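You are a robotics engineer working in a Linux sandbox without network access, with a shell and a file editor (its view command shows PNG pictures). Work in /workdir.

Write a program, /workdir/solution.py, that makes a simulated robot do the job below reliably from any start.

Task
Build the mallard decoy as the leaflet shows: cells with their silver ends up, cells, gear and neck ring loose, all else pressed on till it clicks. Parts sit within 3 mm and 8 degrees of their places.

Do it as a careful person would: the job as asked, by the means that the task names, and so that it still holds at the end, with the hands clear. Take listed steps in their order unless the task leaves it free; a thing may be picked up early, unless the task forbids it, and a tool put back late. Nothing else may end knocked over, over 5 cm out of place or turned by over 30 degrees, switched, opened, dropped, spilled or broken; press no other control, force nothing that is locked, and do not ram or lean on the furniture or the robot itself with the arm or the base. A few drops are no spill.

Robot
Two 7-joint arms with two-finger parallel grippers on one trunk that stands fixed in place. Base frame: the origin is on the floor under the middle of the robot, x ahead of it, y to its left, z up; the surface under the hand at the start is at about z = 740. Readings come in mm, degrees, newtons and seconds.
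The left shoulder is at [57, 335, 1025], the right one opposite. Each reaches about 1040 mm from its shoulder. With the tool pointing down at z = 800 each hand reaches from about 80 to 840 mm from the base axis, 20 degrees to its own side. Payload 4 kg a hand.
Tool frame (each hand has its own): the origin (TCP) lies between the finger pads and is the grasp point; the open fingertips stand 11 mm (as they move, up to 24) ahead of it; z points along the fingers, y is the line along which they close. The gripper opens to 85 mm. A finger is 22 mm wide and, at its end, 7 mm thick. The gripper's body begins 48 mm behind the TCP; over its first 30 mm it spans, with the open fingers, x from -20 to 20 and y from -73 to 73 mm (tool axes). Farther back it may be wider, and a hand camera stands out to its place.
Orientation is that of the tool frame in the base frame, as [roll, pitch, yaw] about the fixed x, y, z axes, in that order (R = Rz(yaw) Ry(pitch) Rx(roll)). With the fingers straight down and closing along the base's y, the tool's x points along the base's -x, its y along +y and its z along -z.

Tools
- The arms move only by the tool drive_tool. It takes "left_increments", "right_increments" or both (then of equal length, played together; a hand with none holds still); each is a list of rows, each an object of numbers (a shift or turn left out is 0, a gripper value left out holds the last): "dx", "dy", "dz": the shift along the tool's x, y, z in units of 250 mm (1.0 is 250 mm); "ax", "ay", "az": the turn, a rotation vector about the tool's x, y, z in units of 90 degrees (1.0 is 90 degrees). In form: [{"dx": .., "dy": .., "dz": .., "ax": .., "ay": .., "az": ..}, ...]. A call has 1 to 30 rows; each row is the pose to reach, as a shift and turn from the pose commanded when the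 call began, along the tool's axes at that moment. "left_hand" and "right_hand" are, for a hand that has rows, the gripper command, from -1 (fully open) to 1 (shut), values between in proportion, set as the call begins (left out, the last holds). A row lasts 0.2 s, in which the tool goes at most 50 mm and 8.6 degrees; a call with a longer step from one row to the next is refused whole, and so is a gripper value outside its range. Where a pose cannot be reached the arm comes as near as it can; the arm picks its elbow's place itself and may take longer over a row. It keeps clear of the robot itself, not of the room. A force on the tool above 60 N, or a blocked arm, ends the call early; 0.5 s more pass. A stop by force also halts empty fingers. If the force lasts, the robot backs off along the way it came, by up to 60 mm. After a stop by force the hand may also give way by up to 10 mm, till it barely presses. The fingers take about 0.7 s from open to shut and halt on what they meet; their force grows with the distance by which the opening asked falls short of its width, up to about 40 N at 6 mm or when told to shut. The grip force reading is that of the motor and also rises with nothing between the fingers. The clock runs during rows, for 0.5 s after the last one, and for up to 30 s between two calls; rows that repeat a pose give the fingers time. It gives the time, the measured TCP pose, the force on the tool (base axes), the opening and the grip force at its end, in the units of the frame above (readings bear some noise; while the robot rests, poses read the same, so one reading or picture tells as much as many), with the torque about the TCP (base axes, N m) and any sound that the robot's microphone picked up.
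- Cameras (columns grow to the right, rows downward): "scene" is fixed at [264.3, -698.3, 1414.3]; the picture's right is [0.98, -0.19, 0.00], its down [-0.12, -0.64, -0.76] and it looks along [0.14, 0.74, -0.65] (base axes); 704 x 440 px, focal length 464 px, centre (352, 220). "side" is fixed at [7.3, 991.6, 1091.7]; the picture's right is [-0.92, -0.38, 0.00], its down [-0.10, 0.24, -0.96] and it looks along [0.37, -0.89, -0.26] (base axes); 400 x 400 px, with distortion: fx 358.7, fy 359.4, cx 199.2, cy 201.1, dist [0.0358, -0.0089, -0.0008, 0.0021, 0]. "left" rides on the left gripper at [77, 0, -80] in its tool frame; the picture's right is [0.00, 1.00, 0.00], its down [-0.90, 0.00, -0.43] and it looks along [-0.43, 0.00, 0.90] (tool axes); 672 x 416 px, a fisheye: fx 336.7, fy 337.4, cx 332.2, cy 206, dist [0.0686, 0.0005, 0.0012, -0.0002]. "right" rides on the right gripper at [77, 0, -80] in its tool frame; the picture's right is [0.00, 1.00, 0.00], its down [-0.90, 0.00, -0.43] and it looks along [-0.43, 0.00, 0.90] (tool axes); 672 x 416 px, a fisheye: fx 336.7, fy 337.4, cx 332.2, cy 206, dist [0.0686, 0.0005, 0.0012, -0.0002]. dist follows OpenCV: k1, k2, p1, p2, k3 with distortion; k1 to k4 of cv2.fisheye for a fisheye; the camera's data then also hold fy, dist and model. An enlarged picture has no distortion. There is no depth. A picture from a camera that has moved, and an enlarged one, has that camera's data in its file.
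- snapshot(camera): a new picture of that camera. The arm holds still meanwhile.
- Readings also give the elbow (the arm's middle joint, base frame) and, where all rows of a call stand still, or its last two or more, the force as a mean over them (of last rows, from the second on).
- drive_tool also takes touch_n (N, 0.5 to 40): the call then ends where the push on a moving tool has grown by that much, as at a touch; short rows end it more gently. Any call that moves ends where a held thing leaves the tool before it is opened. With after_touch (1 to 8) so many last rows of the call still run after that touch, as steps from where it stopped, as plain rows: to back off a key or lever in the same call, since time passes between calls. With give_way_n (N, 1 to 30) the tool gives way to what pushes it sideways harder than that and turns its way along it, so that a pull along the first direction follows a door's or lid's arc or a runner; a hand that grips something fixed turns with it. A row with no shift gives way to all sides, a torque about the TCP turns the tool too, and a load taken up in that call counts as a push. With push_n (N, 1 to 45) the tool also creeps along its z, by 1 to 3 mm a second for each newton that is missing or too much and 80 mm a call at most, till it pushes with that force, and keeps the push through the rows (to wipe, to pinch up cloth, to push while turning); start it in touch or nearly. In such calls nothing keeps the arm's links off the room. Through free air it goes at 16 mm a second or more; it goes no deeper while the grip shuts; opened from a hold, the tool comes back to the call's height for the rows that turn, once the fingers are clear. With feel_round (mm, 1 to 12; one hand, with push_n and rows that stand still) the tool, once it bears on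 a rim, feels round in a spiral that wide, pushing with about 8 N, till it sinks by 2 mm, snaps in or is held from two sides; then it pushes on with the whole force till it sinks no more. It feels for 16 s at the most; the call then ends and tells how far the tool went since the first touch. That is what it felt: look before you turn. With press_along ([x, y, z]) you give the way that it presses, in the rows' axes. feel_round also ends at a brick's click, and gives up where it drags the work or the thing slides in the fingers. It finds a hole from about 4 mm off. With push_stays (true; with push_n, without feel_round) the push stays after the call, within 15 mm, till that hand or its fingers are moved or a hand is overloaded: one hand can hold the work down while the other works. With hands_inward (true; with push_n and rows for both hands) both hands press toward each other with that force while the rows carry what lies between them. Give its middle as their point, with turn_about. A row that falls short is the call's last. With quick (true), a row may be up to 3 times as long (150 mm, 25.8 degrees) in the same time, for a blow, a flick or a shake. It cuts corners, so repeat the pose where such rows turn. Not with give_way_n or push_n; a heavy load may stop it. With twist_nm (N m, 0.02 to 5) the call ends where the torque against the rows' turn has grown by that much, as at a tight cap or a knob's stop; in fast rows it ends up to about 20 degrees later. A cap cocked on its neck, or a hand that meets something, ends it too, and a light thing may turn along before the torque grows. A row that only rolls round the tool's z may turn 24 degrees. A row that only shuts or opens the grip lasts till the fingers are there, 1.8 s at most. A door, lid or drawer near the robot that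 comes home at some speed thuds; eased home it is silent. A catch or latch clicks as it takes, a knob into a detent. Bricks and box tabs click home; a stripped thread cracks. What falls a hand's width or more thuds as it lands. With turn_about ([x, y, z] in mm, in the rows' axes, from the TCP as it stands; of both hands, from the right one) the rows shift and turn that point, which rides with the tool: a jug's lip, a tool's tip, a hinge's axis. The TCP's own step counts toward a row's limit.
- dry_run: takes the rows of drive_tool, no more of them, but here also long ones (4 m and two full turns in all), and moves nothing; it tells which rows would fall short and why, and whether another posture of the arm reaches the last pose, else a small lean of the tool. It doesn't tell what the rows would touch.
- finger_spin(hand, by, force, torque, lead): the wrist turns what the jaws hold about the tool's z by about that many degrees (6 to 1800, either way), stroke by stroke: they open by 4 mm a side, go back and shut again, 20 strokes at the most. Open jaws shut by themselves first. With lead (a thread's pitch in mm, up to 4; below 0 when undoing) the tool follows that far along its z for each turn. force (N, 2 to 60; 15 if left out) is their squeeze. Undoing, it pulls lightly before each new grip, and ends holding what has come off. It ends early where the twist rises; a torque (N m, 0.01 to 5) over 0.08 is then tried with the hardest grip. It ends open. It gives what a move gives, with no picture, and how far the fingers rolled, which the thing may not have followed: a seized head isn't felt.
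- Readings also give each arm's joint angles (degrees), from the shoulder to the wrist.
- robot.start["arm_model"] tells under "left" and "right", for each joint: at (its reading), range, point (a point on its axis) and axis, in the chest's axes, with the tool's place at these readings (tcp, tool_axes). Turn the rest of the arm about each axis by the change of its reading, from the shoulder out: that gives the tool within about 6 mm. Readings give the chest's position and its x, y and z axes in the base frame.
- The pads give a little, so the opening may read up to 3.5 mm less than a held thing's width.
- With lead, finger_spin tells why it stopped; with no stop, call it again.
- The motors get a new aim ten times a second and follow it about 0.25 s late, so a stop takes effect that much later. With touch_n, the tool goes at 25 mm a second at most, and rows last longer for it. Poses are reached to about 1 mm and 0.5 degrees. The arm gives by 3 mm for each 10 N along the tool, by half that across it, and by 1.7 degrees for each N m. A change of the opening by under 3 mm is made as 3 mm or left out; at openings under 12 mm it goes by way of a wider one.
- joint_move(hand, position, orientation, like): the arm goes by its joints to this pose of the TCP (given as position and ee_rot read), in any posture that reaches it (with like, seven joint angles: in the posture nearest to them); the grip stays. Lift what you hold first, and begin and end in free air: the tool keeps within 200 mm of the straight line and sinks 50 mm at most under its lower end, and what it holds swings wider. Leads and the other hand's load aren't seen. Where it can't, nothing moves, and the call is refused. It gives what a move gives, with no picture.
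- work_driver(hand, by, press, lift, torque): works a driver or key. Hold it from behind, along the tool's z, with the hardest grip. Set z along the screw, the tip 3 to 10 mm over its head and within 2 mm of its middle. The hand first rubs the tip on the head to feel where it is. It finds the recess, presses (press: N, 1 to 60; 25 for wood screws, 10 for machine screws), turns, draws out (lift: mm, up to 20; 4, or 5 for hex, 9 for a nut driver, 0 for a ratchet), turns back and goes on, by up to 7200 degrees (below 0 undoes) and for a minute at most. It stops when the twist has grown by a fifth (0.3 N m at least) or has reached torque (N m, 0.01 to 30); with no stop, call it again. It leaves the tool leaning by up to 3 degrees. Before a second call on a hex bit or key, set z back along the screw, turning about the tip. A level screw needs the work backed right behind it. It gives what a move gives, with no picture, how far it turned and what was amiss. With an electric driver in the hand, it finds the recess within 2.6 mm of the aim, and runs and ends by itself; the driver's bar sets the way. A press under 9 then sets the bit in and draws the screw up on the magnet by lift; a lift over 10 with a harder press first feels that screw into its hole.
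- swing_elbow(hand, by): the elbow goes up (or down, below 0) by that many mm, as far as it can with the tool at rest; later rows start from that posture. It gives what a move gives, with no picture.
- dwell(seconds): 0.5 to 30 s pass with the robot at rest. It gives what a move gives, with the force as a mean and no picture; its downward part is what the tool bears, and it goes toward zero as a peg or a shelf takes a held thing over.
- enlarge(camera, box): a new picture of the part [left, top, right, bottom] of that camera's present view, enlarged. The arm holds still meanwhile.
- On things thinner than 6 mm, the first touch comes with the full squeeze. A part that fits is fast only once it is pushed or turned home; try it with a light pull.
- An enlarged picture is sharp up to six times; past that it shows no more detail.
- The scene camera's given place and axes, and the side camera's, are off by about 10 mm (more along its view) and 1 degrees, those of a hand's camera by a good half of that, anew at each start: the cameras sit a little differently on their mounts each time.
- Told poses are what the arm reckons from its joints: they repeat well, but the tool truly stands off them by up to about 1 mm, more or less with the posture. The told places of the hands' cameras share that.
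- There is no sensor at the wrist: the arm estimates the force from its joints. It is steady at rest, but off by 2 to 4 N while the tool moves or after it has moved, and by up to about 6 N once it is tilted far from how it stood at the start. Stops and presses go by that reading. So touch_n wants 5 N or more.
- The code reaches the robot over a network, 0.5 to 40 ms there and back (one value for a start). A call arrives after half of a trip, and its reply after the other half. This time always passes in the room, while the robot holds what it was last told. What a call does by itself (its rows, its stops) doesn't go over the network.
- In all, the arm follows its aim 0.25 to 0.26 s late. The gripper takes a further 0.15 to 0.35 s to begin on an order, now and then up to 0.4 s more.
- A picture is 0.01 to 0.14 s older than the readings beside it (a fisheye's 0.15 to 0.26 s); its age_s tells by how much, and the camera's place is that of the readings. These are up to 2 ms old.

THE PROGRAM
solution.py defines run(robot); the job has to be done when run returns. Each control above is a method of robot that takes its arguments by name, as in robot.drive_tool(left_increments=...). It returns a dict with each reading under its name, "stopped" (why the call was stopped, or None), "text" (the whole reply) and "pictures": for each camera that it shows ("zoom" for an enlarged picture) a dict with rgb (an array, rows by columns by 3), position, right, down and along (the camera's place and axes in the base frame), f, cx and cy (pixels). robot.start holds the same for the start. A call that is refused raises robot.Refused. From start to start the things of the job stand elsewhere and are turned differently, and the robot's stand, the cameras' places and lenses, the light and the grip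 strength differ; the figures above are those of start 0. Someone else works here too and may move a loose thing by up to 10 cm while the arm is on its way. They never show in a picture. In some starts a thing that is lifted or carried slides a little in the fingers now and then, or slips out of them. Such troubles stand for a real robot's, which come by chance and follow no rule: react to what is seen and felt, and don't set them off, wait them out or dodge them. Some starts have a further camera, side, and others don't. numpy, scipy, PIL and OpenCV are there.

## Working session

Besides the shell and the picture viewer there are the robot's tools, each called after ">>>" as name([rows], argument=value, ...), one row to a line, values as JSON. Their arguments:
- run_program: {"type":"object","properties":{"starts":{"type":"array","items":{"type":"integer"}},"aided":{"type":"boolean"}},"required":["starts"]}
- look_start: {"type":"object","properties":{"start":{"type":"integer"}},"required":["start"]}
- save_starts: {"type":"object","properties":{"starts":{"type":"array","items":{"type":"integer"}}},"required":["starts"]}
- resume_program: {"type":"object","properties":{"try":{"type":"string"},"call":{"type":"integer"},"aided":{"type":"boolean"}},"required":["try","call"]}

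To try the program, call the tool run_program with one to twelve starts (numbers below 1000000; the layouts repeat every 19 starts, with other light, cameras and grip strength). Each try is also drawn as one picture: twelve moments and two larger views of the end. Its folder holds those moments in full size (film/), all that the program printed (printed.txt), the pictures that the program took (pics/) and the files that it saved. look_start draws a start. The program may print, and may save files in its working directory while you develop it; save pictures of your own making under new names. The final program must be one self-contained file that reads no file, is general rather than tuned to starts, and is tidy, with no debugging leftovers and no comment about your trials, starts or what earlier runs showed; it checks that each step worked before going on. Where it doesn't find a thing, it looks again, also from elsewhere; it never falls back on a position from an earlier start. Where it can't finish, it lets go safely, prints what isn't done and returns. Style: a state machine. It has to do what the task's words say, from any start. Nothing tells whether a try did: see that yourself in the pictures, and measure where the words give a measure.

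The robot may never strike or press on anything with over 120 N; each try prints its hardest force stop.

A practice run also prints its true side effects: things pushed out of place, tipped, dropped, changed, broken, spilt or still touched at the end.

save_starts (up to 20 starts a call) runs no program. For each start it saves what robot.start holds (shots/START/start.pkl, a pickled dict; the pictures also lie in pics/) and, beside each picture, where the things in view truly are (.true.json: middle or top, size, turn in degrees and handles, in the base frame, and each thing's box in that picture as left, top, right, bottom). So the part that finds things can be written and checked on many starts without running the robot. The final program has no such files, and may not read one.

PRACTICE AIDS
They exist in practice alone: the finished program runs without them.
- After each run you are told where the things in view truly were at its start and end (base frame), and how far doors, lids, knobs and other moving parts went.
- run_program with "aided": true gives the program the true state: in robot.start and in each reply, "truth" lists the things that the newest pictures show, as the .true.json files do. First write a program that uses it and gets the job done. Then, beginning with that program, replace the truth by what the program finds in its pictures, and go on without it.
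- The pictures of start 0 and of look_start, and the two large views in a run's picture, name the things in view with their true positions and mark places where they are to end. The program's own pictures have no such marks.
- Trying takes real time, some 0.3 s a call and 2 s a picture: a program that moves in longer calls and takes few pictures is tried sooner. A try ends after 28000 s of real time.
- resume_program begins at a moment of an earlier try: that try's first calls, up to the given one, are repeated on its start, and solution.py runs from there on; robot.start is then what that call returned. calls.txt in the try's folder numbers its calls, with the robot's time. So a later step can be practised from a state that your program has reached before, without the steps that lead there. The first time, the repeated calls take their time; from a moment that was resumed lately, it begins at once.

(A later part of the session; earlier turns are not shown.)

View /workdir/view/a.png

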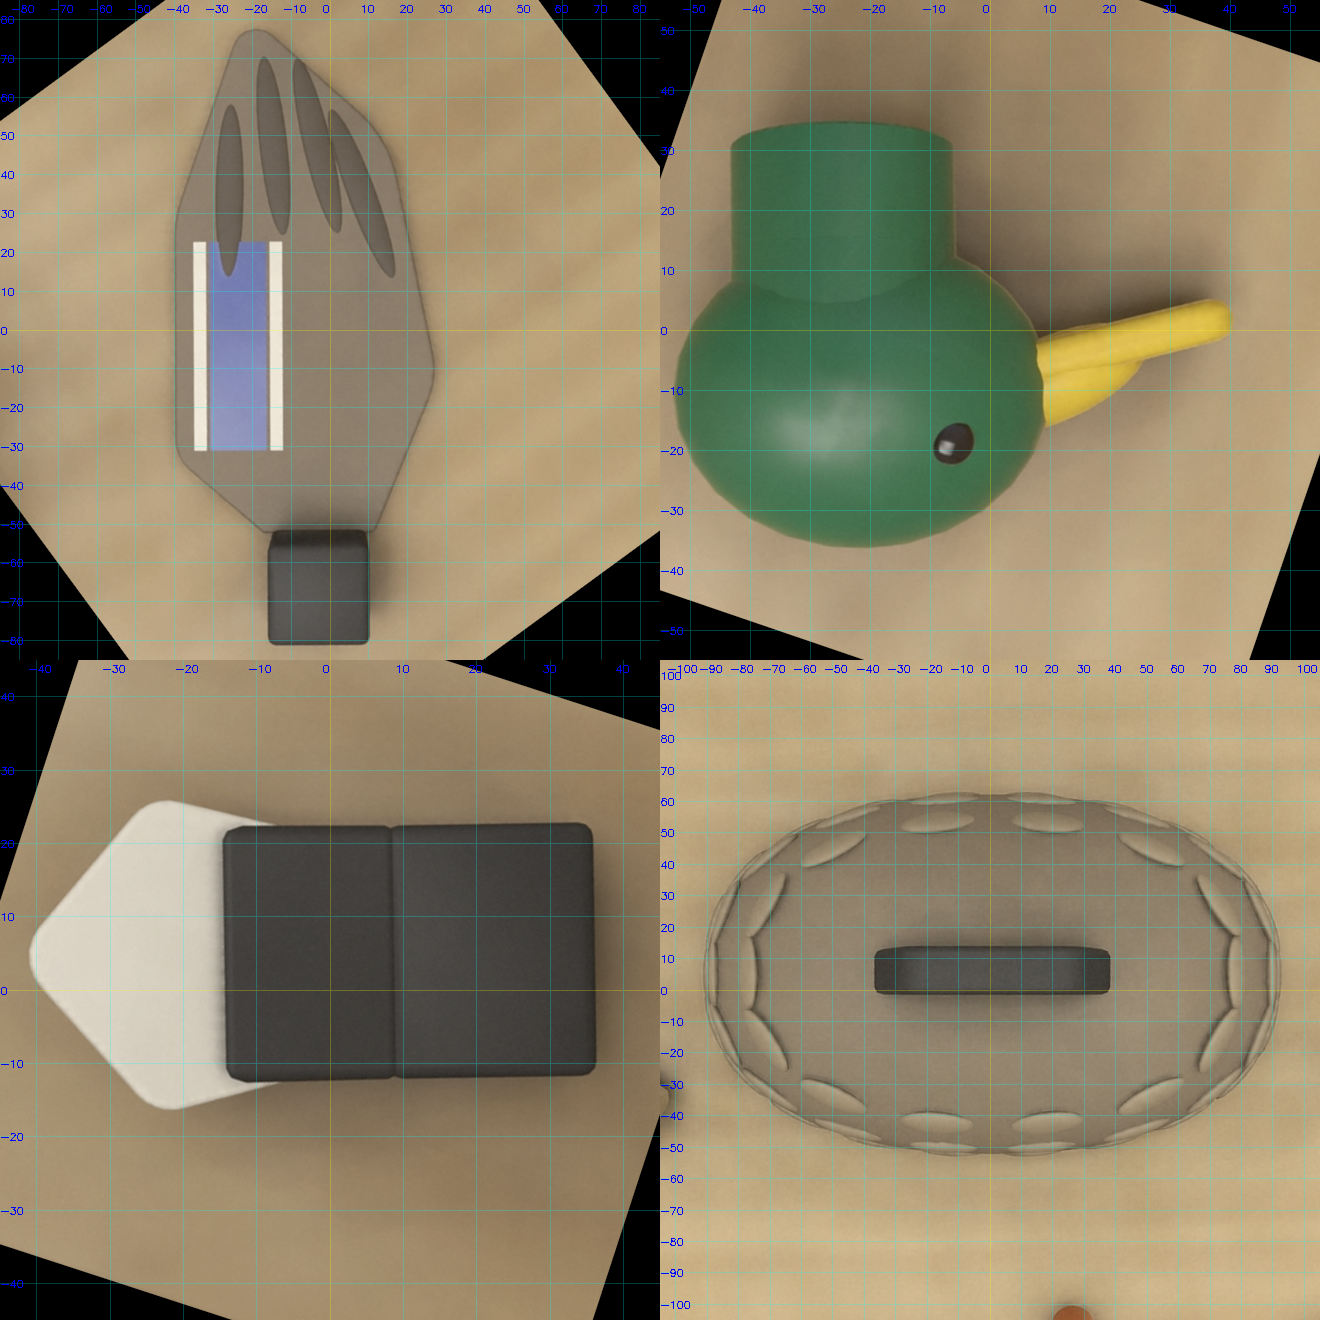

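```bash
cd /workdir; ls; ls src dev runs; cat src/10_math.py; cat src/20_kin.py; cat dev/exp_lib.py; cat dev/common.py
```

```text
dev
pics
runs
shots
solution.py
src
start0
view
dev:
bp.py
common.py
exp1.py
exp2.py
exp_lib.py
fk0.py
layouts.py
lib0.py
mont.py
ortho.py
t_kin.py
t_mount.py
t_mount2.py

runs:
002_start1
003_start1
004_start3
005_start3
006_start3
007_start3

src:
10_math.py
20_kin.py
import math

import cv2
import numpy as np
from scipy import ndimage
from scipy.spatial import ConvexHull
from scipy.spatial.transform import Rotation

# ----------------------------------------------------------------------------
# Rigid transforms (mm, degrees)
# ----------------------------------------------------------------------------

X, Y, Z = np.eye(3)
HANDS = ("left", "right")
TABLE_Z = 740.0


def unit(v):
    v = np.asarray(v, float)
    return v / np.maximum(np.linalg.norm(v, axis=-1, keepdims=True), 1e-12)


def pose(rotation=np.eye(3), position=(0.0, 0.0, 0.0)):
    t = np.eye(4)
    t[:3, :3] = rotation
    t[:3, 3] = position
    return t


def shift(x=0.0, y=0.0, z=0.0):
    return pose(position=(x, y, z))


def turn(axis, degrees):
    return pose(cv2.Rodrigues(unit(axis) * math.radians(degrees))[0])


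def frame(y_axis, z_axis, position=(0.0, 0.0, 0.0)):
    """The frame with this z axis whose y axis is as near to y_axis as can be."""
    z_axis = unit(z_axis)
    x_axis = unit(np.cross(y_axis, z_axis))
    return pose(np.column_stack([x_axis, np.cross(z_axis, x_axis), z_axis]), position)


def inverse(t):
    return pose(t[:3, :3].T, -t[:3, :3].T @ t[:3, 3])


def apply(t, points):
    return np.asarray(points, float) @ t[:3, :3].T + t[:3, 3]


def to_step(t):
    """A transform as six numbers: its shift and its rotation vector in degrees."""
    return np.r_[t[:3, 3], Rotation.from_matrix(t[:3, :3]).as_rotvec(degrees=True)]


def from_step(step):
    return pose(cv2.Rodrigues(np.radians(np.asarray(step[3:], float)))[0], step[:3])


def gap(a, b):
    """The distance and the angle between two poses."""
    step = to_step(inverse(a) @ b)
    return np.linalg.norm(step[:3]), np.linalg.norm(step[3:])


def angle_between(a, b):
    return math.degrees(math.acos(np.clip(unit(a) @ unit(b), -1.0, 1.0)))


def heading(v):
    return math.degrees(math.atan2(v[1], v[0]))


def wrap(degrees):
    return (degrees + 180.0) % 360.0 - 180.0


# ----------------------------------------------------------------------------
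# Kinematics of one arm (shoulder - elbow - wrist), for many postures at once
# ----------------------------------------------------------------------------


def rotations(axis, radians):
    k = np.cross(np.eye(3), axis)
    radians = np.asarray(radians)[..., None, None]
    return np.eye(3) + np.sin(radians) * k + (1.0 - np.cos(radians)) * (k @ k)


class Kinematics:
    SWIVELS = (0, -20, 20, -40, 40, -60, 60)
    MARGIN = np.array([10.0, 10.0, 10.0, 6.0, 10.0, 7.0, 8.0])
    MIN_ELBOW_BEND = 20.0

    def __init__(self, model, chest):
        self.limits = np.array(model["range"], float)
        self.axes = unit(model["axis"])
        self.points = apply(chest, model["point"])
        self.axes = self.axes @ chest[:3, :3].T
        self.tool = chest @ pose(np.array(model["tool_axes"]).T, model["tcp"])
        tools, points, axes = self.forward(-np.array([model["at"]], float))
        u, _, vt = np.linalg.svd(tools[0, :3, :3])
        self.tool, self.points, self.axes = pose(u @ vt, tools[0, :3, 3]), points[0], axes[0]
        self.signs = np.sign([a[2 - i % 2] for i, a in enumerate(self.axes)])
        self.shoulder = np.r_[self.points[0, :2], self.points[1, 2]]
        self.upper = self.points[3, 2] - self.points[1, 2]
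        self.lower = self.points[5, 2] - self.points[3, 2]
        self.hand_length = self.tool[2, 3] - self.points[5, 2]

    def forward(self, q):
        """Tool poses, joint points and joint axes for rows of joint angles."""
        rot = np.tile(np.eye(3), (len(q), 1, 1))
        pos = np.zeros((len(q), 3))
        points, axes = [], []
        for i, (point, axis) in enumerate(zip(self.points, self.axes)):
            points.append(rot @ point + pos)
            axes.append(rot @ axis)
            rot = rot @ rotations(axis, np.radians(q[:, i]))
            pos = points[-1] - rot @ point
        tools = np.tile(np.eye(4), (len(q), 1, 1))
        tools[:, :3, :3] = rot @ self.tool[:3, :3]
        tools[:, :3, 3] = rot @ self.tool[:3, 3] + pos
        return tools, np.stack(points, 1), np.stack(axes, 1)

    def follow(self, q, targets, rounds=4):
        """The postures near q that reach the targets, and whether they do."""
        for i in range(rounds + 1):
            tools, points, axes = self.forward(q)
            miss = targets[:, :3, 3] - tools[:, :3, 3]
            twist = np.cross(tools[:, :3, :3], targets[:, :3, :3], axis=1).sum(2) / 2
            error = np.concatenate([miss, 300.0 * twist], 1)
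            if i == rounds:
                break
            jac = np.concatenate([np.cross(axes, tools[:, None, :3, 3] - points), 300.0 * axes], 2)
            normal = jac.transpose(0, 2, 1) @ jac + 25.0 * np.eye(6)
            q = q + np.degrees(jac @ np.linalg.solve(normal, error[..., None]))[..., 0]
        return q, np.linalg.norm(error, axis=1) < 1.5

    def slack(self, q):
        """Degrees left to the nearest joint limit, less the safety margin."""
        room = np.minimum(q - self.limits[:, 0], self.limits[:, 1] - q) - self.MARGIN
        return np.minimum(room.min(-1), q[..., 3] - self.MIN_ELBOW_BEND)

    def solve(self, targets):
        """Postures [target, swivel, joint] with the elbow up, and their costs (inf: none)."""
        targets = np.asarray(targets).reshape(-1, 4, 4)
        count = len(self.SWIVELS)
        goals = np.repeat(targets, count, 0)
        swivel = np.radians(np.tile(self.SWIVELS, len(targets)))[:, None]
        span = goals[:, :3, 3] - self.hand_length * goals[:, :3, 2] - self.shoulder
        reach = np.linalg.norm(span, axis=1, keepdims=True)
        line = span / reach
        lift = np.arccos(np.clip((self.upper ** 2 + reach ** 2 - self.lower ** 2)
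                                 / (2 * self.upper * reach), -1.0, 0.999))
        side = unit(np.cross(Z, line))
        up = np.cross(line, side)
        upper = line * np.cos(lift) + np.sin(lift) * (up * np.cos(swivel) + side * np.sin(swivel))
        lower = unit(span - self.upper * upper)
        lean = np.where((upper[:, :2] * line[:, :2]).sum(1) < 0, -1.0, 1.0)
        a1 = np.arctan2(lean * upper[:, 1], lean * upper[:, 0])
        a2 = lean * np.arccos(np.clip(upper[:, 2], -1.0, 1.0))
        rot = rotations(Z, a1) @ rotations(Y, a2)
        local = np.einsum("nji,nj->ni", rot, lower)
        a3, a4 = np.arctan2(local[:, 1], local[:, 0]), np.arccos(np.clip(local[:, 2], -1.0, 1.0))
        rot = rot @ rotations(Z, a3) @ rotations(Y, a4)
        wrist = rot.transpose(0, 2, 1) @ goals[:, :3, :3] @ self.tool[:3, :3].T
        bend = np.where(wrist[:, 0, 2] < -0.5 * np.abs(wrist[:, 1, 2]), -1.0, 1.0)
        a5 = np.arctan2(bend * wrist[:, 1, 2], bend * wrist[:, 0, 2])
        a6 = bend * np.arccos(np.clip(wrist[:, 2, 2], -1.0, 1.0))
        a7 = np.arctan2(bend * wrist[:, 2, 1], -bend * wrist[:, 2, 0])
        q = np.degrees(np.stack([a1, a2, a3, a4, a5, a6, a7], 1)) * self.signs
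        q, reached = self.follow(q, goals)
        slack = self.slack(q)
        cost = (np.abs(np.degrees(swivel[:, 0])) / 40.0) ** 2 + (q[:, 2] / 110.0) ** 2
        cost += np.maximum(0.0, 15.0 - slack) / 10.0 + np.maximum(0.0, 20.0 - np.abs(q[:, 5])) / 8.0
        cost[~reached | (slack < 0.0)] = np.inf
        return q.reshape(-1, count, 7), cost.reshape(-1, count)


import pickle
np.set_printoptions(precision=2,suppress=True,linewidth=200)
MOUNT = pose(np.array([[0,1,0],[-0.9035,0,-0.4285],[-0.4285,0,0.9035]]).T, [77,0,-80])
DOWN = turn(X,180)
class XArm:
    def __init__(s, robot, h):
        s.r=robot; s.h=h; d=robot.start
        s.kin=Kinematics(d['arm_model'][h],pose(np.array(d['chest axes']).T,d['chest position']))
        s.upd(d); s.aim=s.T.copy(); s.cam=dict(d['pictures'][h])
    def upd(s,r,tag=None):
        h=s.h; s.last=r
        s.T=pose(Rotation.from_euler('xyz',r[h+'_ee_rot'],degrees=True).as_matrix(),r[h+'_position']); s.q=np.array(r[h+'_joint angles'])
        if tag: print(tag,h,r['clock'],r[h+'_position'],'err',to_step(inverse(s.aim)@s.T),'F',r[h+'_contact_force'],'w',r[h+'_gripper_width'],r[h+'_grip_force'],r['stopped'],{k:v for k,v in r.items() if not(k.startswith(('left_','right_','chest','left joints','right joints')) or k in('text','truth','pictures','clock','stopped'))} or '')
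    def jm(s,T):
        q,c=s.kin.solve(T); c=c[0]+np.abs(q[0]-s.q).max(1)/200
        if not np.isfinite(c.min()): print('no IK',T[:3,3]); return False
        q=q[0,c.argmin()]
        n=max(1,math.ceil(np.abs(q-s.q)[:6].max()/40)); q0=s.q.copy()
        for i in range(1,n):
            qi=q0+(q-q0)*i/n; Ti=s.kin.forward(qi[None])[0][0]
            try: s.upd(s.r.joint_move(hand=s.h,position=Ti[:3,3].tolist(),orientation=Rotation.from_matrix(Ti[:3,:3]).as_euler('xyz',degrees=True).tolist(),like=qi.tolist())); s.aim=Ti
            except s.r.Refused as e: print('REFUSED via',e,s.q,qi); return False
        try: r=s.r.joint_move(hand=s.h,position=T[:3,3].tolist(),orientation=Rotation.from_matrix(T[:3,:3]).as_euler('xyz',degrees=True).tolist(),like=q.tolist())
        except s.r.Refused as e: print('REFUSED',e,s.q,q); return False
        s.aim=T.copy(); s.upd(r,'jm'); return True
    def go(s,T,step=20,grip=None,hold=0,tag='go',**kw):
        d=to_step(inverse(s.aim)@T); n=max(1,math.ceil(np.linalg.norm(d[:3])/step),math.ceil(np.linalg.norm(d[3:])/8))
        rows=[dict(zip(('dx','dy','dz','ax','ay','az'),map(float,d*min(i,n)/n/[250,250,250,90,90,90]))) for i in range(1,n+1+hold)]
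        a={s.h+'_increments':rows}
        if grip is not None: a[s.h+'_hand']=float(np.clip(1-grip/42.5,-1,1))
        r=s.r.drive_tool(**a,**kw); s.aim=T.copy(); s.upd(r,tag)
        if r['stopped'] or 'push_n' in kw: s.aim=s.T.copy()
        return r
    def grip(s,w): return s.go(s.aim,grip=w,tag='grip')
    def zoom(s,P,rad,name):
        C=s.T@MOUNT; x,y,z=apply(inverse(C),P); c=s.cam
        r=np.hypot(x,y); th=np.arctan2(r,z); k=c['dist']; td=th*(1+k[0]*th**2+k[1]*th**4)/max(r,1e-9)
        u,v=c['cx']+c['f']*x*td,c['cy']+c['fy']*y*td; w=rad/np.linalg.norm([x,y,z])*c['f']
        box=[int(max(0,u-w)),int(max(0,v-w)),int(min(672,u+w)),int(min(416,v+w))]
        r=s.r.enlarge(camera=s.h,box=box); p=r['pictures']['zoom']
        cv2.imwrite(name+'.png',p['rgb'][...,::-1]); pickle.dump(dict(p,T=s.T,box=box,truth=r.get('truth'),hand=s.h,width=s.last[s.h+'_gripper_width']),open(name+'.pkl','wb'))
    def look(s,P,along,dist,right=None):
        best=None
        for roll in ([0] if right is not None else range(0,360,15)):
            C=frame(np.cross(along,right) if right is not None else (np.cross(along,Y) if abs(unit(along)[1])<.9 else np.cross(along,X)),along,np.asarray(P)-unit(along)*dist)@turn(Z,roll)
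            T=C@inverse(MOUNT); q,c=s.kin.solve(T); c=(c[0]+np.abs(q[0]-s.q).max(1)/200).min()+2*T[2,2]
            if best is None or c<best[0]: best=(c,T)
        return s.jm(best[1])
def truth_of(r):
    tr={}
    for t in r['truth']: tr.setdefault(t['name'],t)
    return tr
import glob, pickle, json, time, os, sys
def load_src(upto=99):
    ns={}
    for f in sorted(glob.glob('/workdir/src/*.py')):
        if int(os.path.basename(f)[:2])<=upto:
            exec(compile(open(f).read(),f,'exec'),ns)
    return ns
```

```bash
cd /workdir; cat dev/layouts.py; python dev/layouts.py | head -150; cat shots/0/pics/000_scene.true.json | head -c 3000
```

```text
import json,glob,pickle
for s in range(19):
    th={}
    d=pickle.load(open(f'shots/{s}/start.pkl','rb'))
    print('== start',s, list(d['pictures']), d['left_position'],d['left_ee_rot'],d['right_position'],d['right_ee_rot'],d['chest position'], d['pictures']['scene']['position'], d['pictures']['scene']['along'],d['pictures']['scene']['f'])
    t=json.load(open(f'shots/{s}/pics/000_scene.true.json'))['things']
    for x in t:
        print('  ',x['name'][:18].ljust(18),[int(v) for v in x['centre']],[int(v) for v in x['size']],int(x['yaw']),x['tilt'],x['foot_top_z'], {k:v for k,v in x.items() if k not in('name','centre','size','yaw','tilt','foot_top_z','box')} or '')
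== start 0 ['scene', 'right', 'left', 'side'] [456.7, 294.3, 1031.8] [-180.0, -0.1, 179.9] [425.1, -173.4, 1127.4] [-180.0, -0.1, -179.9] [0.0, -0.3, 1024.8] [ 264.3 -698.3 1414.3] [ 0.1438  0.7448 -0.6516] 463.6
   decoy hull         [456, 99, 802] [272, 178, 125] -98 0 [740.0, 865.0] 
   orange cell        [290, 281, 765] [14, 14, 50] 25 0 [740.0, 790.0] 
   orange cell        [426, 352, 765] [14, 14, 50] -170 0 [740.0, 790.0] 
   orange cell        [238, 240, 765] [14, 14, 50] 133 0 [740.0, 790.0] 
   orange cell        [289, 225, 765] [14, 14, 50] 78 0 [740.0, 790.0] 
   red drive gear     [589, 341, 744] [33, 33, 9] -112 0 [740.0, 749.0] 
   white neck ring    [377, -227, 744] [37, 37, 9] -9 0 [740.0, 749.0] 
   yellow cell lid    [382, 555, 746] [49, 55, 13] 18 0 [740.0, 753.0] 
   wing motor         [452, 305, 753] [26, 26, 50] 31 90 [740.0, 766.0] 
   blue receiver      [379, 314, 748] [16, 26, 40] -114 90 [740.0, 756.0] 
   decoy back         [548, 487, 776] [178, 112, 73] 121 0 [740.0, 813.0] 
   green drake head   [373, -125, 757] [92, 43, 64] -33 84 [725.0, 790.0] 
   decoy tail         [287, -326, 755] [74, 41, 29] -164 0 [740.0, 769.0] 
   left decoy wing    [280, 42, 750] [65, 150, 21] 17 0 [740.0, 761.0] 
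   right decoy wing   [501, -246, 750] [65, 150, 21] -87 0 [740.0, 761.0] 
   drilled block      [285, 390, 751] [150, 40, 22] -90 0 [740.0, 762.0] 
== start 1 ['scene', 'right', 'left', 'side'] [541.0, 52.6, 1103.6] [180.0, 0.0, -180.0] [423.3, -424.8, 1074.7] [-180.0, 0.0, -180.0] [0.1, -0.1, 1024.7] [-718.  1527.  2134.3] [ 0.4784 -0.6677 -0.5704] 604.4
   decoy hull         [350, -63, 802] [272, 178, 125] -42 0 [740.0, 865.0] 
   orange cell        [455, 210, 765] [14, 14, 50] -69 0 [740.0, 790.0] 
   orange cell        [503, 198, 765] [14, 14, 50] 118 0 [740.0, 790.0] 
   orange cell        [421, 196, 765] [14, 14, 50] -28 0 [740.0, 790.0] 
   orange cell        [353, 300, 765] [14, 14, 50] 120 0 [740.0, 790.0] 
   red drive gear     [605, -32, 744] [33, 33, 9] 123 0 [740.0, 749.0] 
   white neck ring    [430, -492, 744] [37, 37, 9] 46 0 [740.0, 749.0] 
   yellow cell lid    [274, 447, 746] [49, 55, 13] 76 0 [740.0, 753.0] 
   wing motor         [384, 375, 753] [26, 26, 50] -123 90 [740.0, 766.0] 
   blue receiver      [356, 159, 748] [16, 26, 40] -161 90 [740.0, 756.0] 
   decoy back         [499, 343, 776] [178, 112, 73] 76 0 [740.0, 813.0] 
   green drake head   [601, -156, 757] [92, 43, 64] 82 84 [725.0, 790.0] 
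   decoy tail         [338, -550, 755] [74, 41, 29] 11 0 [740.0, 769.0] 
   left decoy wing    [415, -329, 750] [65, 150, 21] 173 0 [740.0, 761.0] 
   right decoy wing   [580, -390, 750] [65, 150, 21] 22 0 [740.0, 761.0] 
   leaflet            [782, -26, 873] [420, 193, 265] -91 0 [740.0, 1005.0] 
== start 2 ['scene', 'right', 'left', 'side'] [374.1, 39.0, 1049.9] [-179.9, 0.0, -180.0] [508.1, -427.8, 1075.6] [180.0, 0.1, -179.9] [0.0, -0.1, 1024.9] [ 346.7  538.6 1715.2] [ 0.1728 -0.4795 -0.8604] 424.2
   decoy hull         [619, -184, 802] [272, 178, 125] 179 0 [740.0, 865.0] 
   orange cell        [612, 32, 765] [14, 14, 50] 51 0 [740.0, 790.0] 
   orange cell        [525, 194, 765] [14, 14, 50] 136 0 [740.0, 790.0] 
   orange cell        [633, -60, 765] [14, 14, 50] 106 0 [740.0, 790.0] 
   orange cell        [546, 107, 765] [14, 14, 50] -71 0 [740.0, 790.0] 
   red drive gear     [448, 404, 744] [33, 33, 9] -113 0 [740.0, 749.0] 
   white neck ring    [534, -37, 744] [37, 37, 9] 96 0 [740.0, 749.0] 
   yellow cell lid    [579, 432, 746] [49, 55, 13] -50 0 [740.0, 753.0] 
   wing motor         [500, 278, 753] [26, 26, 50] -104 90 [740.0, 766.0] 
   blue receiver      [479, 50, 748] [16, 26, 40] 47 90 [740.0, 756.0] 
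   decoy back         [665, 206, 776] [178, 112, 73] 68 0 [740.0, 813.0] 
   green drake head   [456, -394, 757] [92, 43, 64] 122 84 [725.0, 790.0] 
   decoy tail         [625, -559, 755] [74, 41, 29] -33 0 [740.0, 769.0] 
   left decoy wing    [601, -372, 750] [65, 150, 21] 178 0 [740.0, 761.0] 
   right decoy wing   [849, -298, 750] [65, 150, 21] 40 0 [740.0, 761.0] 
   drilled block      [435, 190, 751] [150, 40, 22] -90 0 [740.0, 762.0] 
== start 3 ['scene', 'right', 'left', 'side'] [372.1, 55.5, 1137.1] [-180.0, 0.0, -179.9] [456.8, -354.6, 1063.6] [-180.0, 0.1, -179.9] [0.2, 0.1, 1024.9] [ 190.7  788.3 1406.7] [ 0.268  -0.7647 -0.586 ] 507.2
   decoy hull         [480, -31, 802] [272, 178, 125] -90 0 [740.0, 865.0] 
   orange cell        [323, 69, 765] [14, 14, 50] 105 0 [740.0, 790.0] 
   orange cell        [603, 104, 765] [14, 14, 50] -73 0 [740.0, 790.0] 
   orange cell        [297, -28, 765] [14, 14, 50] 176 0 [740.0, 790.0] 
   orange cell        [455, 259, 765] [14, 14, 50] 82 0 [740.0, 790.0] 
   red drive gear     [341, -8, 744] [33, 33, 9] -174 0 [740.0, 749.0] 
   white neck ring    [300, -141, 744] [37, 37, 9] 17 0 [740.0, 749.0] 
   yellow cell lid    [430, 157, 746] [49, 55, 13] 25 0 [740.0, 753.0] 
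   wing motor         [549, 406, 753] [26, 26, 50] 49 90 [740.0, 766.0] 
   blue receiver      [534, 138, 748] [16, 26, 40] 111 90 [740.0, 756.0] 
   decoy back         [571, 275, 776] [178, 112, 73] -95 0 [740.0, 813.0] 
   green drake head   [481, -424, 757] [92, 43, 64] -161 84 [725.0, 790.0] 
   decoy tail         [344, -514, 755] [74, 41, 29] -72 0 [740.0, 769.0] 
   left decoy wing    [440, -260, 750] [65, 150, 21] -126 0 [740.0, 761.0] 
   right decoy wing   [604, -298, 750] [65, 150, 21] 15 0 [740.0, 761.0] 
   drilled block      [335, 240, 751] [150, 40, 22] -90 0 [740.0, 762.0] 
== start 4 ['scene', 'right', 'left', 'side'] [410.6, 356.7, 1127.6] [-180.0, 0.0, -179.9] [374.7, -30.1, 1040.6] [180.0, 0.0, -179.9] [-0.1, -0.1, 1024.7] [  57.7  878.9 1437. ] [ 0.4546 -0.5984 -0.6597] 551.9
   decoy hull         [563, 171, 802] [272, 178, 125] -3 0 [740.0, 865.0] 
   orange cell        [318, 380, 765] [14, 14, 50] 45 0 [740.0, 790.0] 
   orange cell        [645, 289, 765] [14, 14, 50] 3 0 [740.0, 790.0] 
   orange cell        [481, 519, 765] [14, 14, 50] 60 0 [740.0, 790.0] 
   orange cell        [464, 449, 765] [14, 14, 50] -111 0 [740.0, 790.0] 
   red drive gear     [447, 368, 744] [33, 33, 9] -98 0 [740.0, 749.0] 
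   white neck ring    [348, -17, 744] [37, 37, 9] 94 0 [740.0, 749.0] 
   yellow cell lid    [365, 537, 746] [49, 55, 13] -42 0 [740.0, 753.0] 
   wing motor         [440, 582, 753] [26, 26, 50] 111 90 [740.0, 766.0] 
   blue receiver      [623, 516, 748] [16, 26, 40] -119 90 [740.0, 756.0] 
   decoy back         [627, 396, 776] [178, 112, 73] 173 0 [740.0, 813.0] 
   green drake head   [418, -326, 757] [92, 43, 64] 126 84 [725.0, 790.0] 
   decoy tail         [413, -179, 755] [74, 41, 29] 1 0 [740.0, 769.0] 
   left decoy wing    [472, -52, 750] [65, 150, 21] -164 0 [740.0, 761.0] 
   right decoy wing   [651, -237, 750] [65, 150, 21] -14 0 [740.0, 761.0] 
   drilled block      [385, 390, 751] [150, 40, 22] -90 0 [740.0, 762.0] 
== start 5 ['scene', 'right', 'left', 'side'] [392.8, 239.7, 1120.4] [179.9, 0.1, -180.0] [425.9, -171.8, 1102.8] [180.0, 0.0, -179.9] [0.0, -0.0, 1024.8] [ 226.8 -769.8 1439. ] [ 0.314   0.7232 -0.6151] 477.9
   decoy hull         [590, 77, 802] [272, 178, 125] 136 0 [740.0, 865.0] 
   orange cell        [438, 293, 765] [14, 14, 50] -115 0 [740.0, 790.0] 
   orange cell        [480, 322, 765] [14, 14, 50] -94 0 [740.0, 790.0] 
   orange cell        [338, 433, 765] [14, 14, 50] 81 0 [740.0, 790.0] 
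   orange cell        [422, 408, 765] [14, 14, 50] 139 0 [740.0, 790.0] 
   red drive gear     [394, 127, 744] [33, 33, 9] -107 0 [740.0, 749.0] 
   white neck ring    [465, -243, 744] [37, 37, 9] 165 0 [740.0, 749.0] 
   yellow cell lid    [586, 509, 746] [49, 55, 13] 4 0 [740.0, 753.0] 
   wing motor         [327, 346, 753] [26, 26, 50] 81 90 [740.0, 766.0] 
   blue receiver      [748, 311, 748] [16, 26, 40] -108 90 [740.0, 756.0] 
   decoy back         [605, 340, 776] [178, 112, 73] -90 0 [740.0, 813.0] 
   green drake head   [620, -149, 757] [92, 43, 64] 25 84 [725.0, 790.0] 
   decoy tail         [505, -413, 755] [74, 41, 29] -14 0 [740.0, 769.0] 
   left decoy wing    [667, -302, 750] [65, 150, 21] -89 0 [740.0, 761.0] 
   right decoy wing   [443, -158, 750] [65, 150, 21] -82 0 [740.0, 761.0] 
   drilled block      [385, 290, 751] [150, 40, 22] -90 0 [740.0, 762.0] 
== start 6 ['scene', 'right', 'left', 'side'] [427.1, 170.4, 1064.3] [179.9, 0.1, 179.8] [423.6, -178.9, 1079.0] [179.8, 0.0, -179.9] [0.1, 0.1, 1024.7] [ 332.3 -942.2 1459.5] [ 0.2397  0.7706 -0.5905] 528.0
   decoy hull         [722, -16, 802] [272, 178, 125] -86 0 [740.0, 865.0] 
   orange cell        [665, 166, 765] [14, 14, 50] 120 0 [740.0, 790.0] 
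   orange cell        [558, 212, 765] [14, 14, 50] 167 0 [740.0, 790.0] 
   orange cell        [606, 251, 765] [14, 14, 50] 149 0 [740.0, 790.0] 
   orange cell        [465, 57, 765] [14, 14, 50] 87 0 [740.0, 790.0] 
   red drive gear     [427, 252, 744] [33, 33, 9] -3 0 [740.0, 749.0] 
   white neck ring    [537, -79, 744] [37, 37, 9] -16 0 [740.0, 749.0] 
   yellow cell lid    [574, 339, 746] [49, 55, 13] 49 0 [740.0, 753.0] 
   wing motor         [517, 86, 753] [26, 26, 50] -3 90 [740.0, 766.0] 
   blue receiver      [418, 353, 748] [16, 26, 40] 77 90 [740.0, 756.0] 
   decoy back         [740, 295, 776] [178, 112, 73] -49 0 [740.0, 813.0] 
   green drake head   [683, -514, 757] [92, 43, 64] -105 84 [725.0, 790.0] 
   decoy tail         [521, -323, 755] [74, 41, 29] 89 0 [740.0, 769.0] 
   left decoy wing    [613, -284, 750] [65, 150, 21] 172 0 [740.0, 761.0] 
   right decoy wing   [898, -331, 750] [65, 150, 21] 94 0 [740.0, 761.0] 
   drilled block      [485, 240, 751] [150, 40, 22] -90 0 [740.0, 762.0] 
== start 7 ['scene', 'right', 'left', 'side'] [510.0, 276.2, 1030.4] [-180.0, 0.0, -180.0] [441.5, -128.6, 1135.2] [-180.0, 0.1, -180.0] [-0.1, 0.0, 1024.7] [1175.3  308.8 2001.4] [-0.5408 -0.1702 -0.8238] 604.4
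   decoy hull         [526, 39, 802] [272, 178, 125] 89 0 [740.0, 865.0] 
   orange cell        [387, 523, 765] [14, 14, 50] -179 0 [740.0, 790.0] 
   orange cell        [301, 510, 765] [14, 14, 50] 163 0 [740.0, 790.0] 
   orange cell        [301, 56, 765] [14, 14, 50] -142 0 [740.0, 790.0] 
   orange cell        [521, 209, 765] [14, 14, 50] -178 0 [740.0, 790.0] 
   red drive gear     [343, 116, 744] [33, 33, 9] 41 0 [740.0, 749.0] 
   white neck ring    [460, -284, 744] [37, 37, 9] -72 0 [740.0, 749.0] 
   yellow cell lid    [418, 321, 746] [49, 55, 13] 132 0 [740.0, 753.0] 
   wing motor         [561, 506, 753] [26, 26, 50] 159 90 [740.0, 766.0] 
   blue receiver      [370, 446, 748] [16, 26, 40] -45 90 [740.0, 756.0] 
   decoy back         [546, 333, 776] [178, 112, 73] -87 0 [740.0, 813.0] 
   green drake head   [347, -77, 757] [92, 43, 64] 83 84 [725.0, 790.0] 
   decoy tail         [378, -212, 755] [74, 41, 29] 141 0 [740.0, 769.0] 
   left decoy wing    [391, -434, 750] [65, 150, 21] -179 0 [740.0, 761.0] 
   right decoy wing   [571, -181, 750] [65, 150, 21] 84 0 [740.0, 761.0] 
   drilled block      [335, 290, 751] [150, 40, 22] -90 0 [740.0, 762.0] 
== start 8 ['scene', 'right', 'left', 'side'] [494.0, 226.7, 1042.2] [-180.0, 0.0, -180.0] [501.0, -210.4, 1032.9] [180.0, 0.0, 180.0] [-0.0, 0.3, 1025.0] [1162.8  888.4 1622.8] [-0.5326 -0.6294 -0.5659] 604.4
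   decoy hull         [484, -56, 802] [272, 178, 125] 179 0 [740.0, 865.0] 
   orange cell        [382, 290, 765] [14, 14, 50] -106 0 [740.0, 790.0] 
   orange cell        [233, 291, 765] [14, 14, 50] -79 0 [740.0, 790.0] 
   orange cell        [213, 110, 765] [14, 14, 50] -57 0 [740.0, 790.0] 
   orange cell        [482, 256, 765] [14, 14, 50] -35 0 [740.0, 790.0] 
   red drive gear     [299, 50, 744] [33, 33, 9] 124 0 [740.0, 749.0] 
   white neck ring    [263, -70, 744] [37, 37, 9] -54 0 [740.0, 749.0] 
   yellow cell lid    [264, 402, 746] [49, 55, 13] -58 0 [740.0, 753.0] 
   wing motor         [546, 239, 753] [26, 26, 50] 65 90 [740.0, 766.0] 
   blue receiver      [564, 327, 748] [16, 26, 40] -35 90 [740.0, 756.0] 
   decoy back         [478, 112, 776] [178, 112, 73] 179 0 [740.0, 813.0] 
   green drake head   [271, -302, 757] [92, 43, 64] -71 84 [725.0, 790.0] 
   decoy tail         [479, -383, 755] [74, 41, 29] 75 0 [740.0, 769.0] 
{"time_s": 0.0, "things": [{"name": "decoy hull", "centre": [456.0, 99.0, 802.0], "size": [272.0, 178.0, 125.0], "yaw": -98.0, "tilt": 0, "foot_top_z": [740.0, 865.0], "box": [325, 144, 407, 232]}, {"name": "orange cell", "centre": [290.0, 281.0, 765.0], "size": [14.0, 14.0, 50.0], "yaw": 25.0, "tilt": 0, "foot_top_z": [740.0, 790.0], "box": [281, 153, 288, 166]}, {"name": "orange cell", "centre": [426.0, 352.0, 765.0], "size": [14.0, 14.0, 50.0], "yaw": -170.0, "tilt": 0, "foot_top_z": [740.0, 790.0], "box": [331, 134, 337, 152]}, {"name": "orange cell", "centre": [238.0, 240.0, 765.0], "size": [14.0, 14.0, 50.0], "yaw": 133.0, "tilt": 0, "foot_top_z": [740.0, 790.0], "box": [261, 164, 269, 184]}, {"name": "orange cell", "centre": [289.0, 225.0, 765.0], "size": [14.0, 14.0, 50.0], "yaw": 78.0, "tilt": 0, "foot_top_z": [740.0, 790.0],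 "box": [283, 166, 290, 185]}, {"name": "red drive gear", "centre": [589.0, 341.0, 744.0], "size": [33.0, 33.0, 9.0], "yaw": -112.0, "tilt": 0, "foot_top_z": [740.0, 749.0], "box": [388, 141, 400, 151]}, {"name": "white neck ring", "centre": [377.0, -227.0, 744.0], "size": [37.0, 37.0, 9.0], "yaw": -9.0, "tilt": 0, "foot_top_z": [740.0, 749.0], "box": [351, 318, 372, 338]}, {"name": "yellow cell lid", "centre": [382.0, 555.0, 746.0], "size": [49.0, 55.0, 13.0], "yaw": 18.0, "tilt": 0, "foot_top_z": [740.0, 753.0], "box": [298, 108, 319, 122]}, {"name": "wing motor", "centre": [452.0, 305.0, 753.0], "size": [26.0, 26.0, 50.0], "yaw": 31.0, "tilt": 90, "foot_top_z": [740.0, 766.0], "box": [337, 150, 346, 162]}, {"name": "blue receiver", "centre": [379.0, 314.0, 748.0], "size": [16.0, 26.0, 40.0], "yaw": -114.0, "tilt": 90, "foot_top_z": [740.0, 756.0], "box": [312, 151, 325, 165]}, {"name": "decoy back", "centre": [548.0, 487.0, 776.0], "size": [178.0, 112.0, 73.0], "yaw": 121.0, "tilt": 0, "foot_top_z": [740.0, 813.0], "box": [342, 97, 394, 136]}, {"name": "green drake head", "centre": [373.0, -125.0, 757.0], "size": [92.0, 43.0, 64.0], "yaw": -33.0, "tilt": 84, "foot_top_z": [725.0, 790.0], "box": [324, 258, 371, 292]}, {"name": "decoy tail", "centre": [287.0, -326.0, 755.0], "size": [74.0, 41.0, 29.0], "yaw": -164.0, "tilt": 0, "foot_top_z": [740.0, 769.0], "box": [291, 366, 339, 408]}, {"name": "left decoy wing", "centre": [280.0, 42.0, 750.0], "size": [65.0, 150.0, 21.0], "yaw": 17.0, "tilt": 0, "foot_top_z": [740.0, 761.0], "box": [271, 215, 312, 257]}, {"name": "right decoy wing", "centre": [501.0, -246.0, 750.0], "size": [65.0, 150.0, 21.0], "yaw": -87.0, "tilt": 0, "foot_top_z": [740.0, 761.0], "box": [390, 308, 476, 342]}, {"name": "drilled block", "centre": [285.0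, 390.0, 751.0], "size": [150.0, 40.0, 22.0], "yaw": -90.0, "tilt": 0, "foot_top_z": [740.0, 762.0], "box": [271, 128, 290, 164]}]}Traceback (most recent call last):
  File "/workdir/dev/layouts.py", line 8, in <module>
    print('  ',x['name'][:18].ljust(18),[int(v) for v in x['centre']],[int(v) for v in x['size']],int(x['yaw']),x['tilt'],x['foot_top_z'], {k:v for k,v in x.items() if k not in('name','centre','size','yaw','tilt','foot_top_z','box')} or '')
    ~~~~~^^^^^^^^^^^^^^^^^^^^^^^^^^^^^^^^^^^^^^^^^^^^^^^^^^^^^^^^^^^^^^^^^^^^^^^^^^^^^^^^^^^^^^^^^^^^^^^^^^^^^^^^^^^^^^^^^^^^^^^^^^^^^^^^^^^^^^^^^^^^^^^^^^^^^^^^^^^^^^^^^^^^^^^^^^^^^^^^^^^^^^^^^^^^^^^^^^^^^^^^^^^^^^^^^^^^^^^^^^^^^^^^^^^^^^^
BrokenPipeError: [Errno 32] Broken pipe
```

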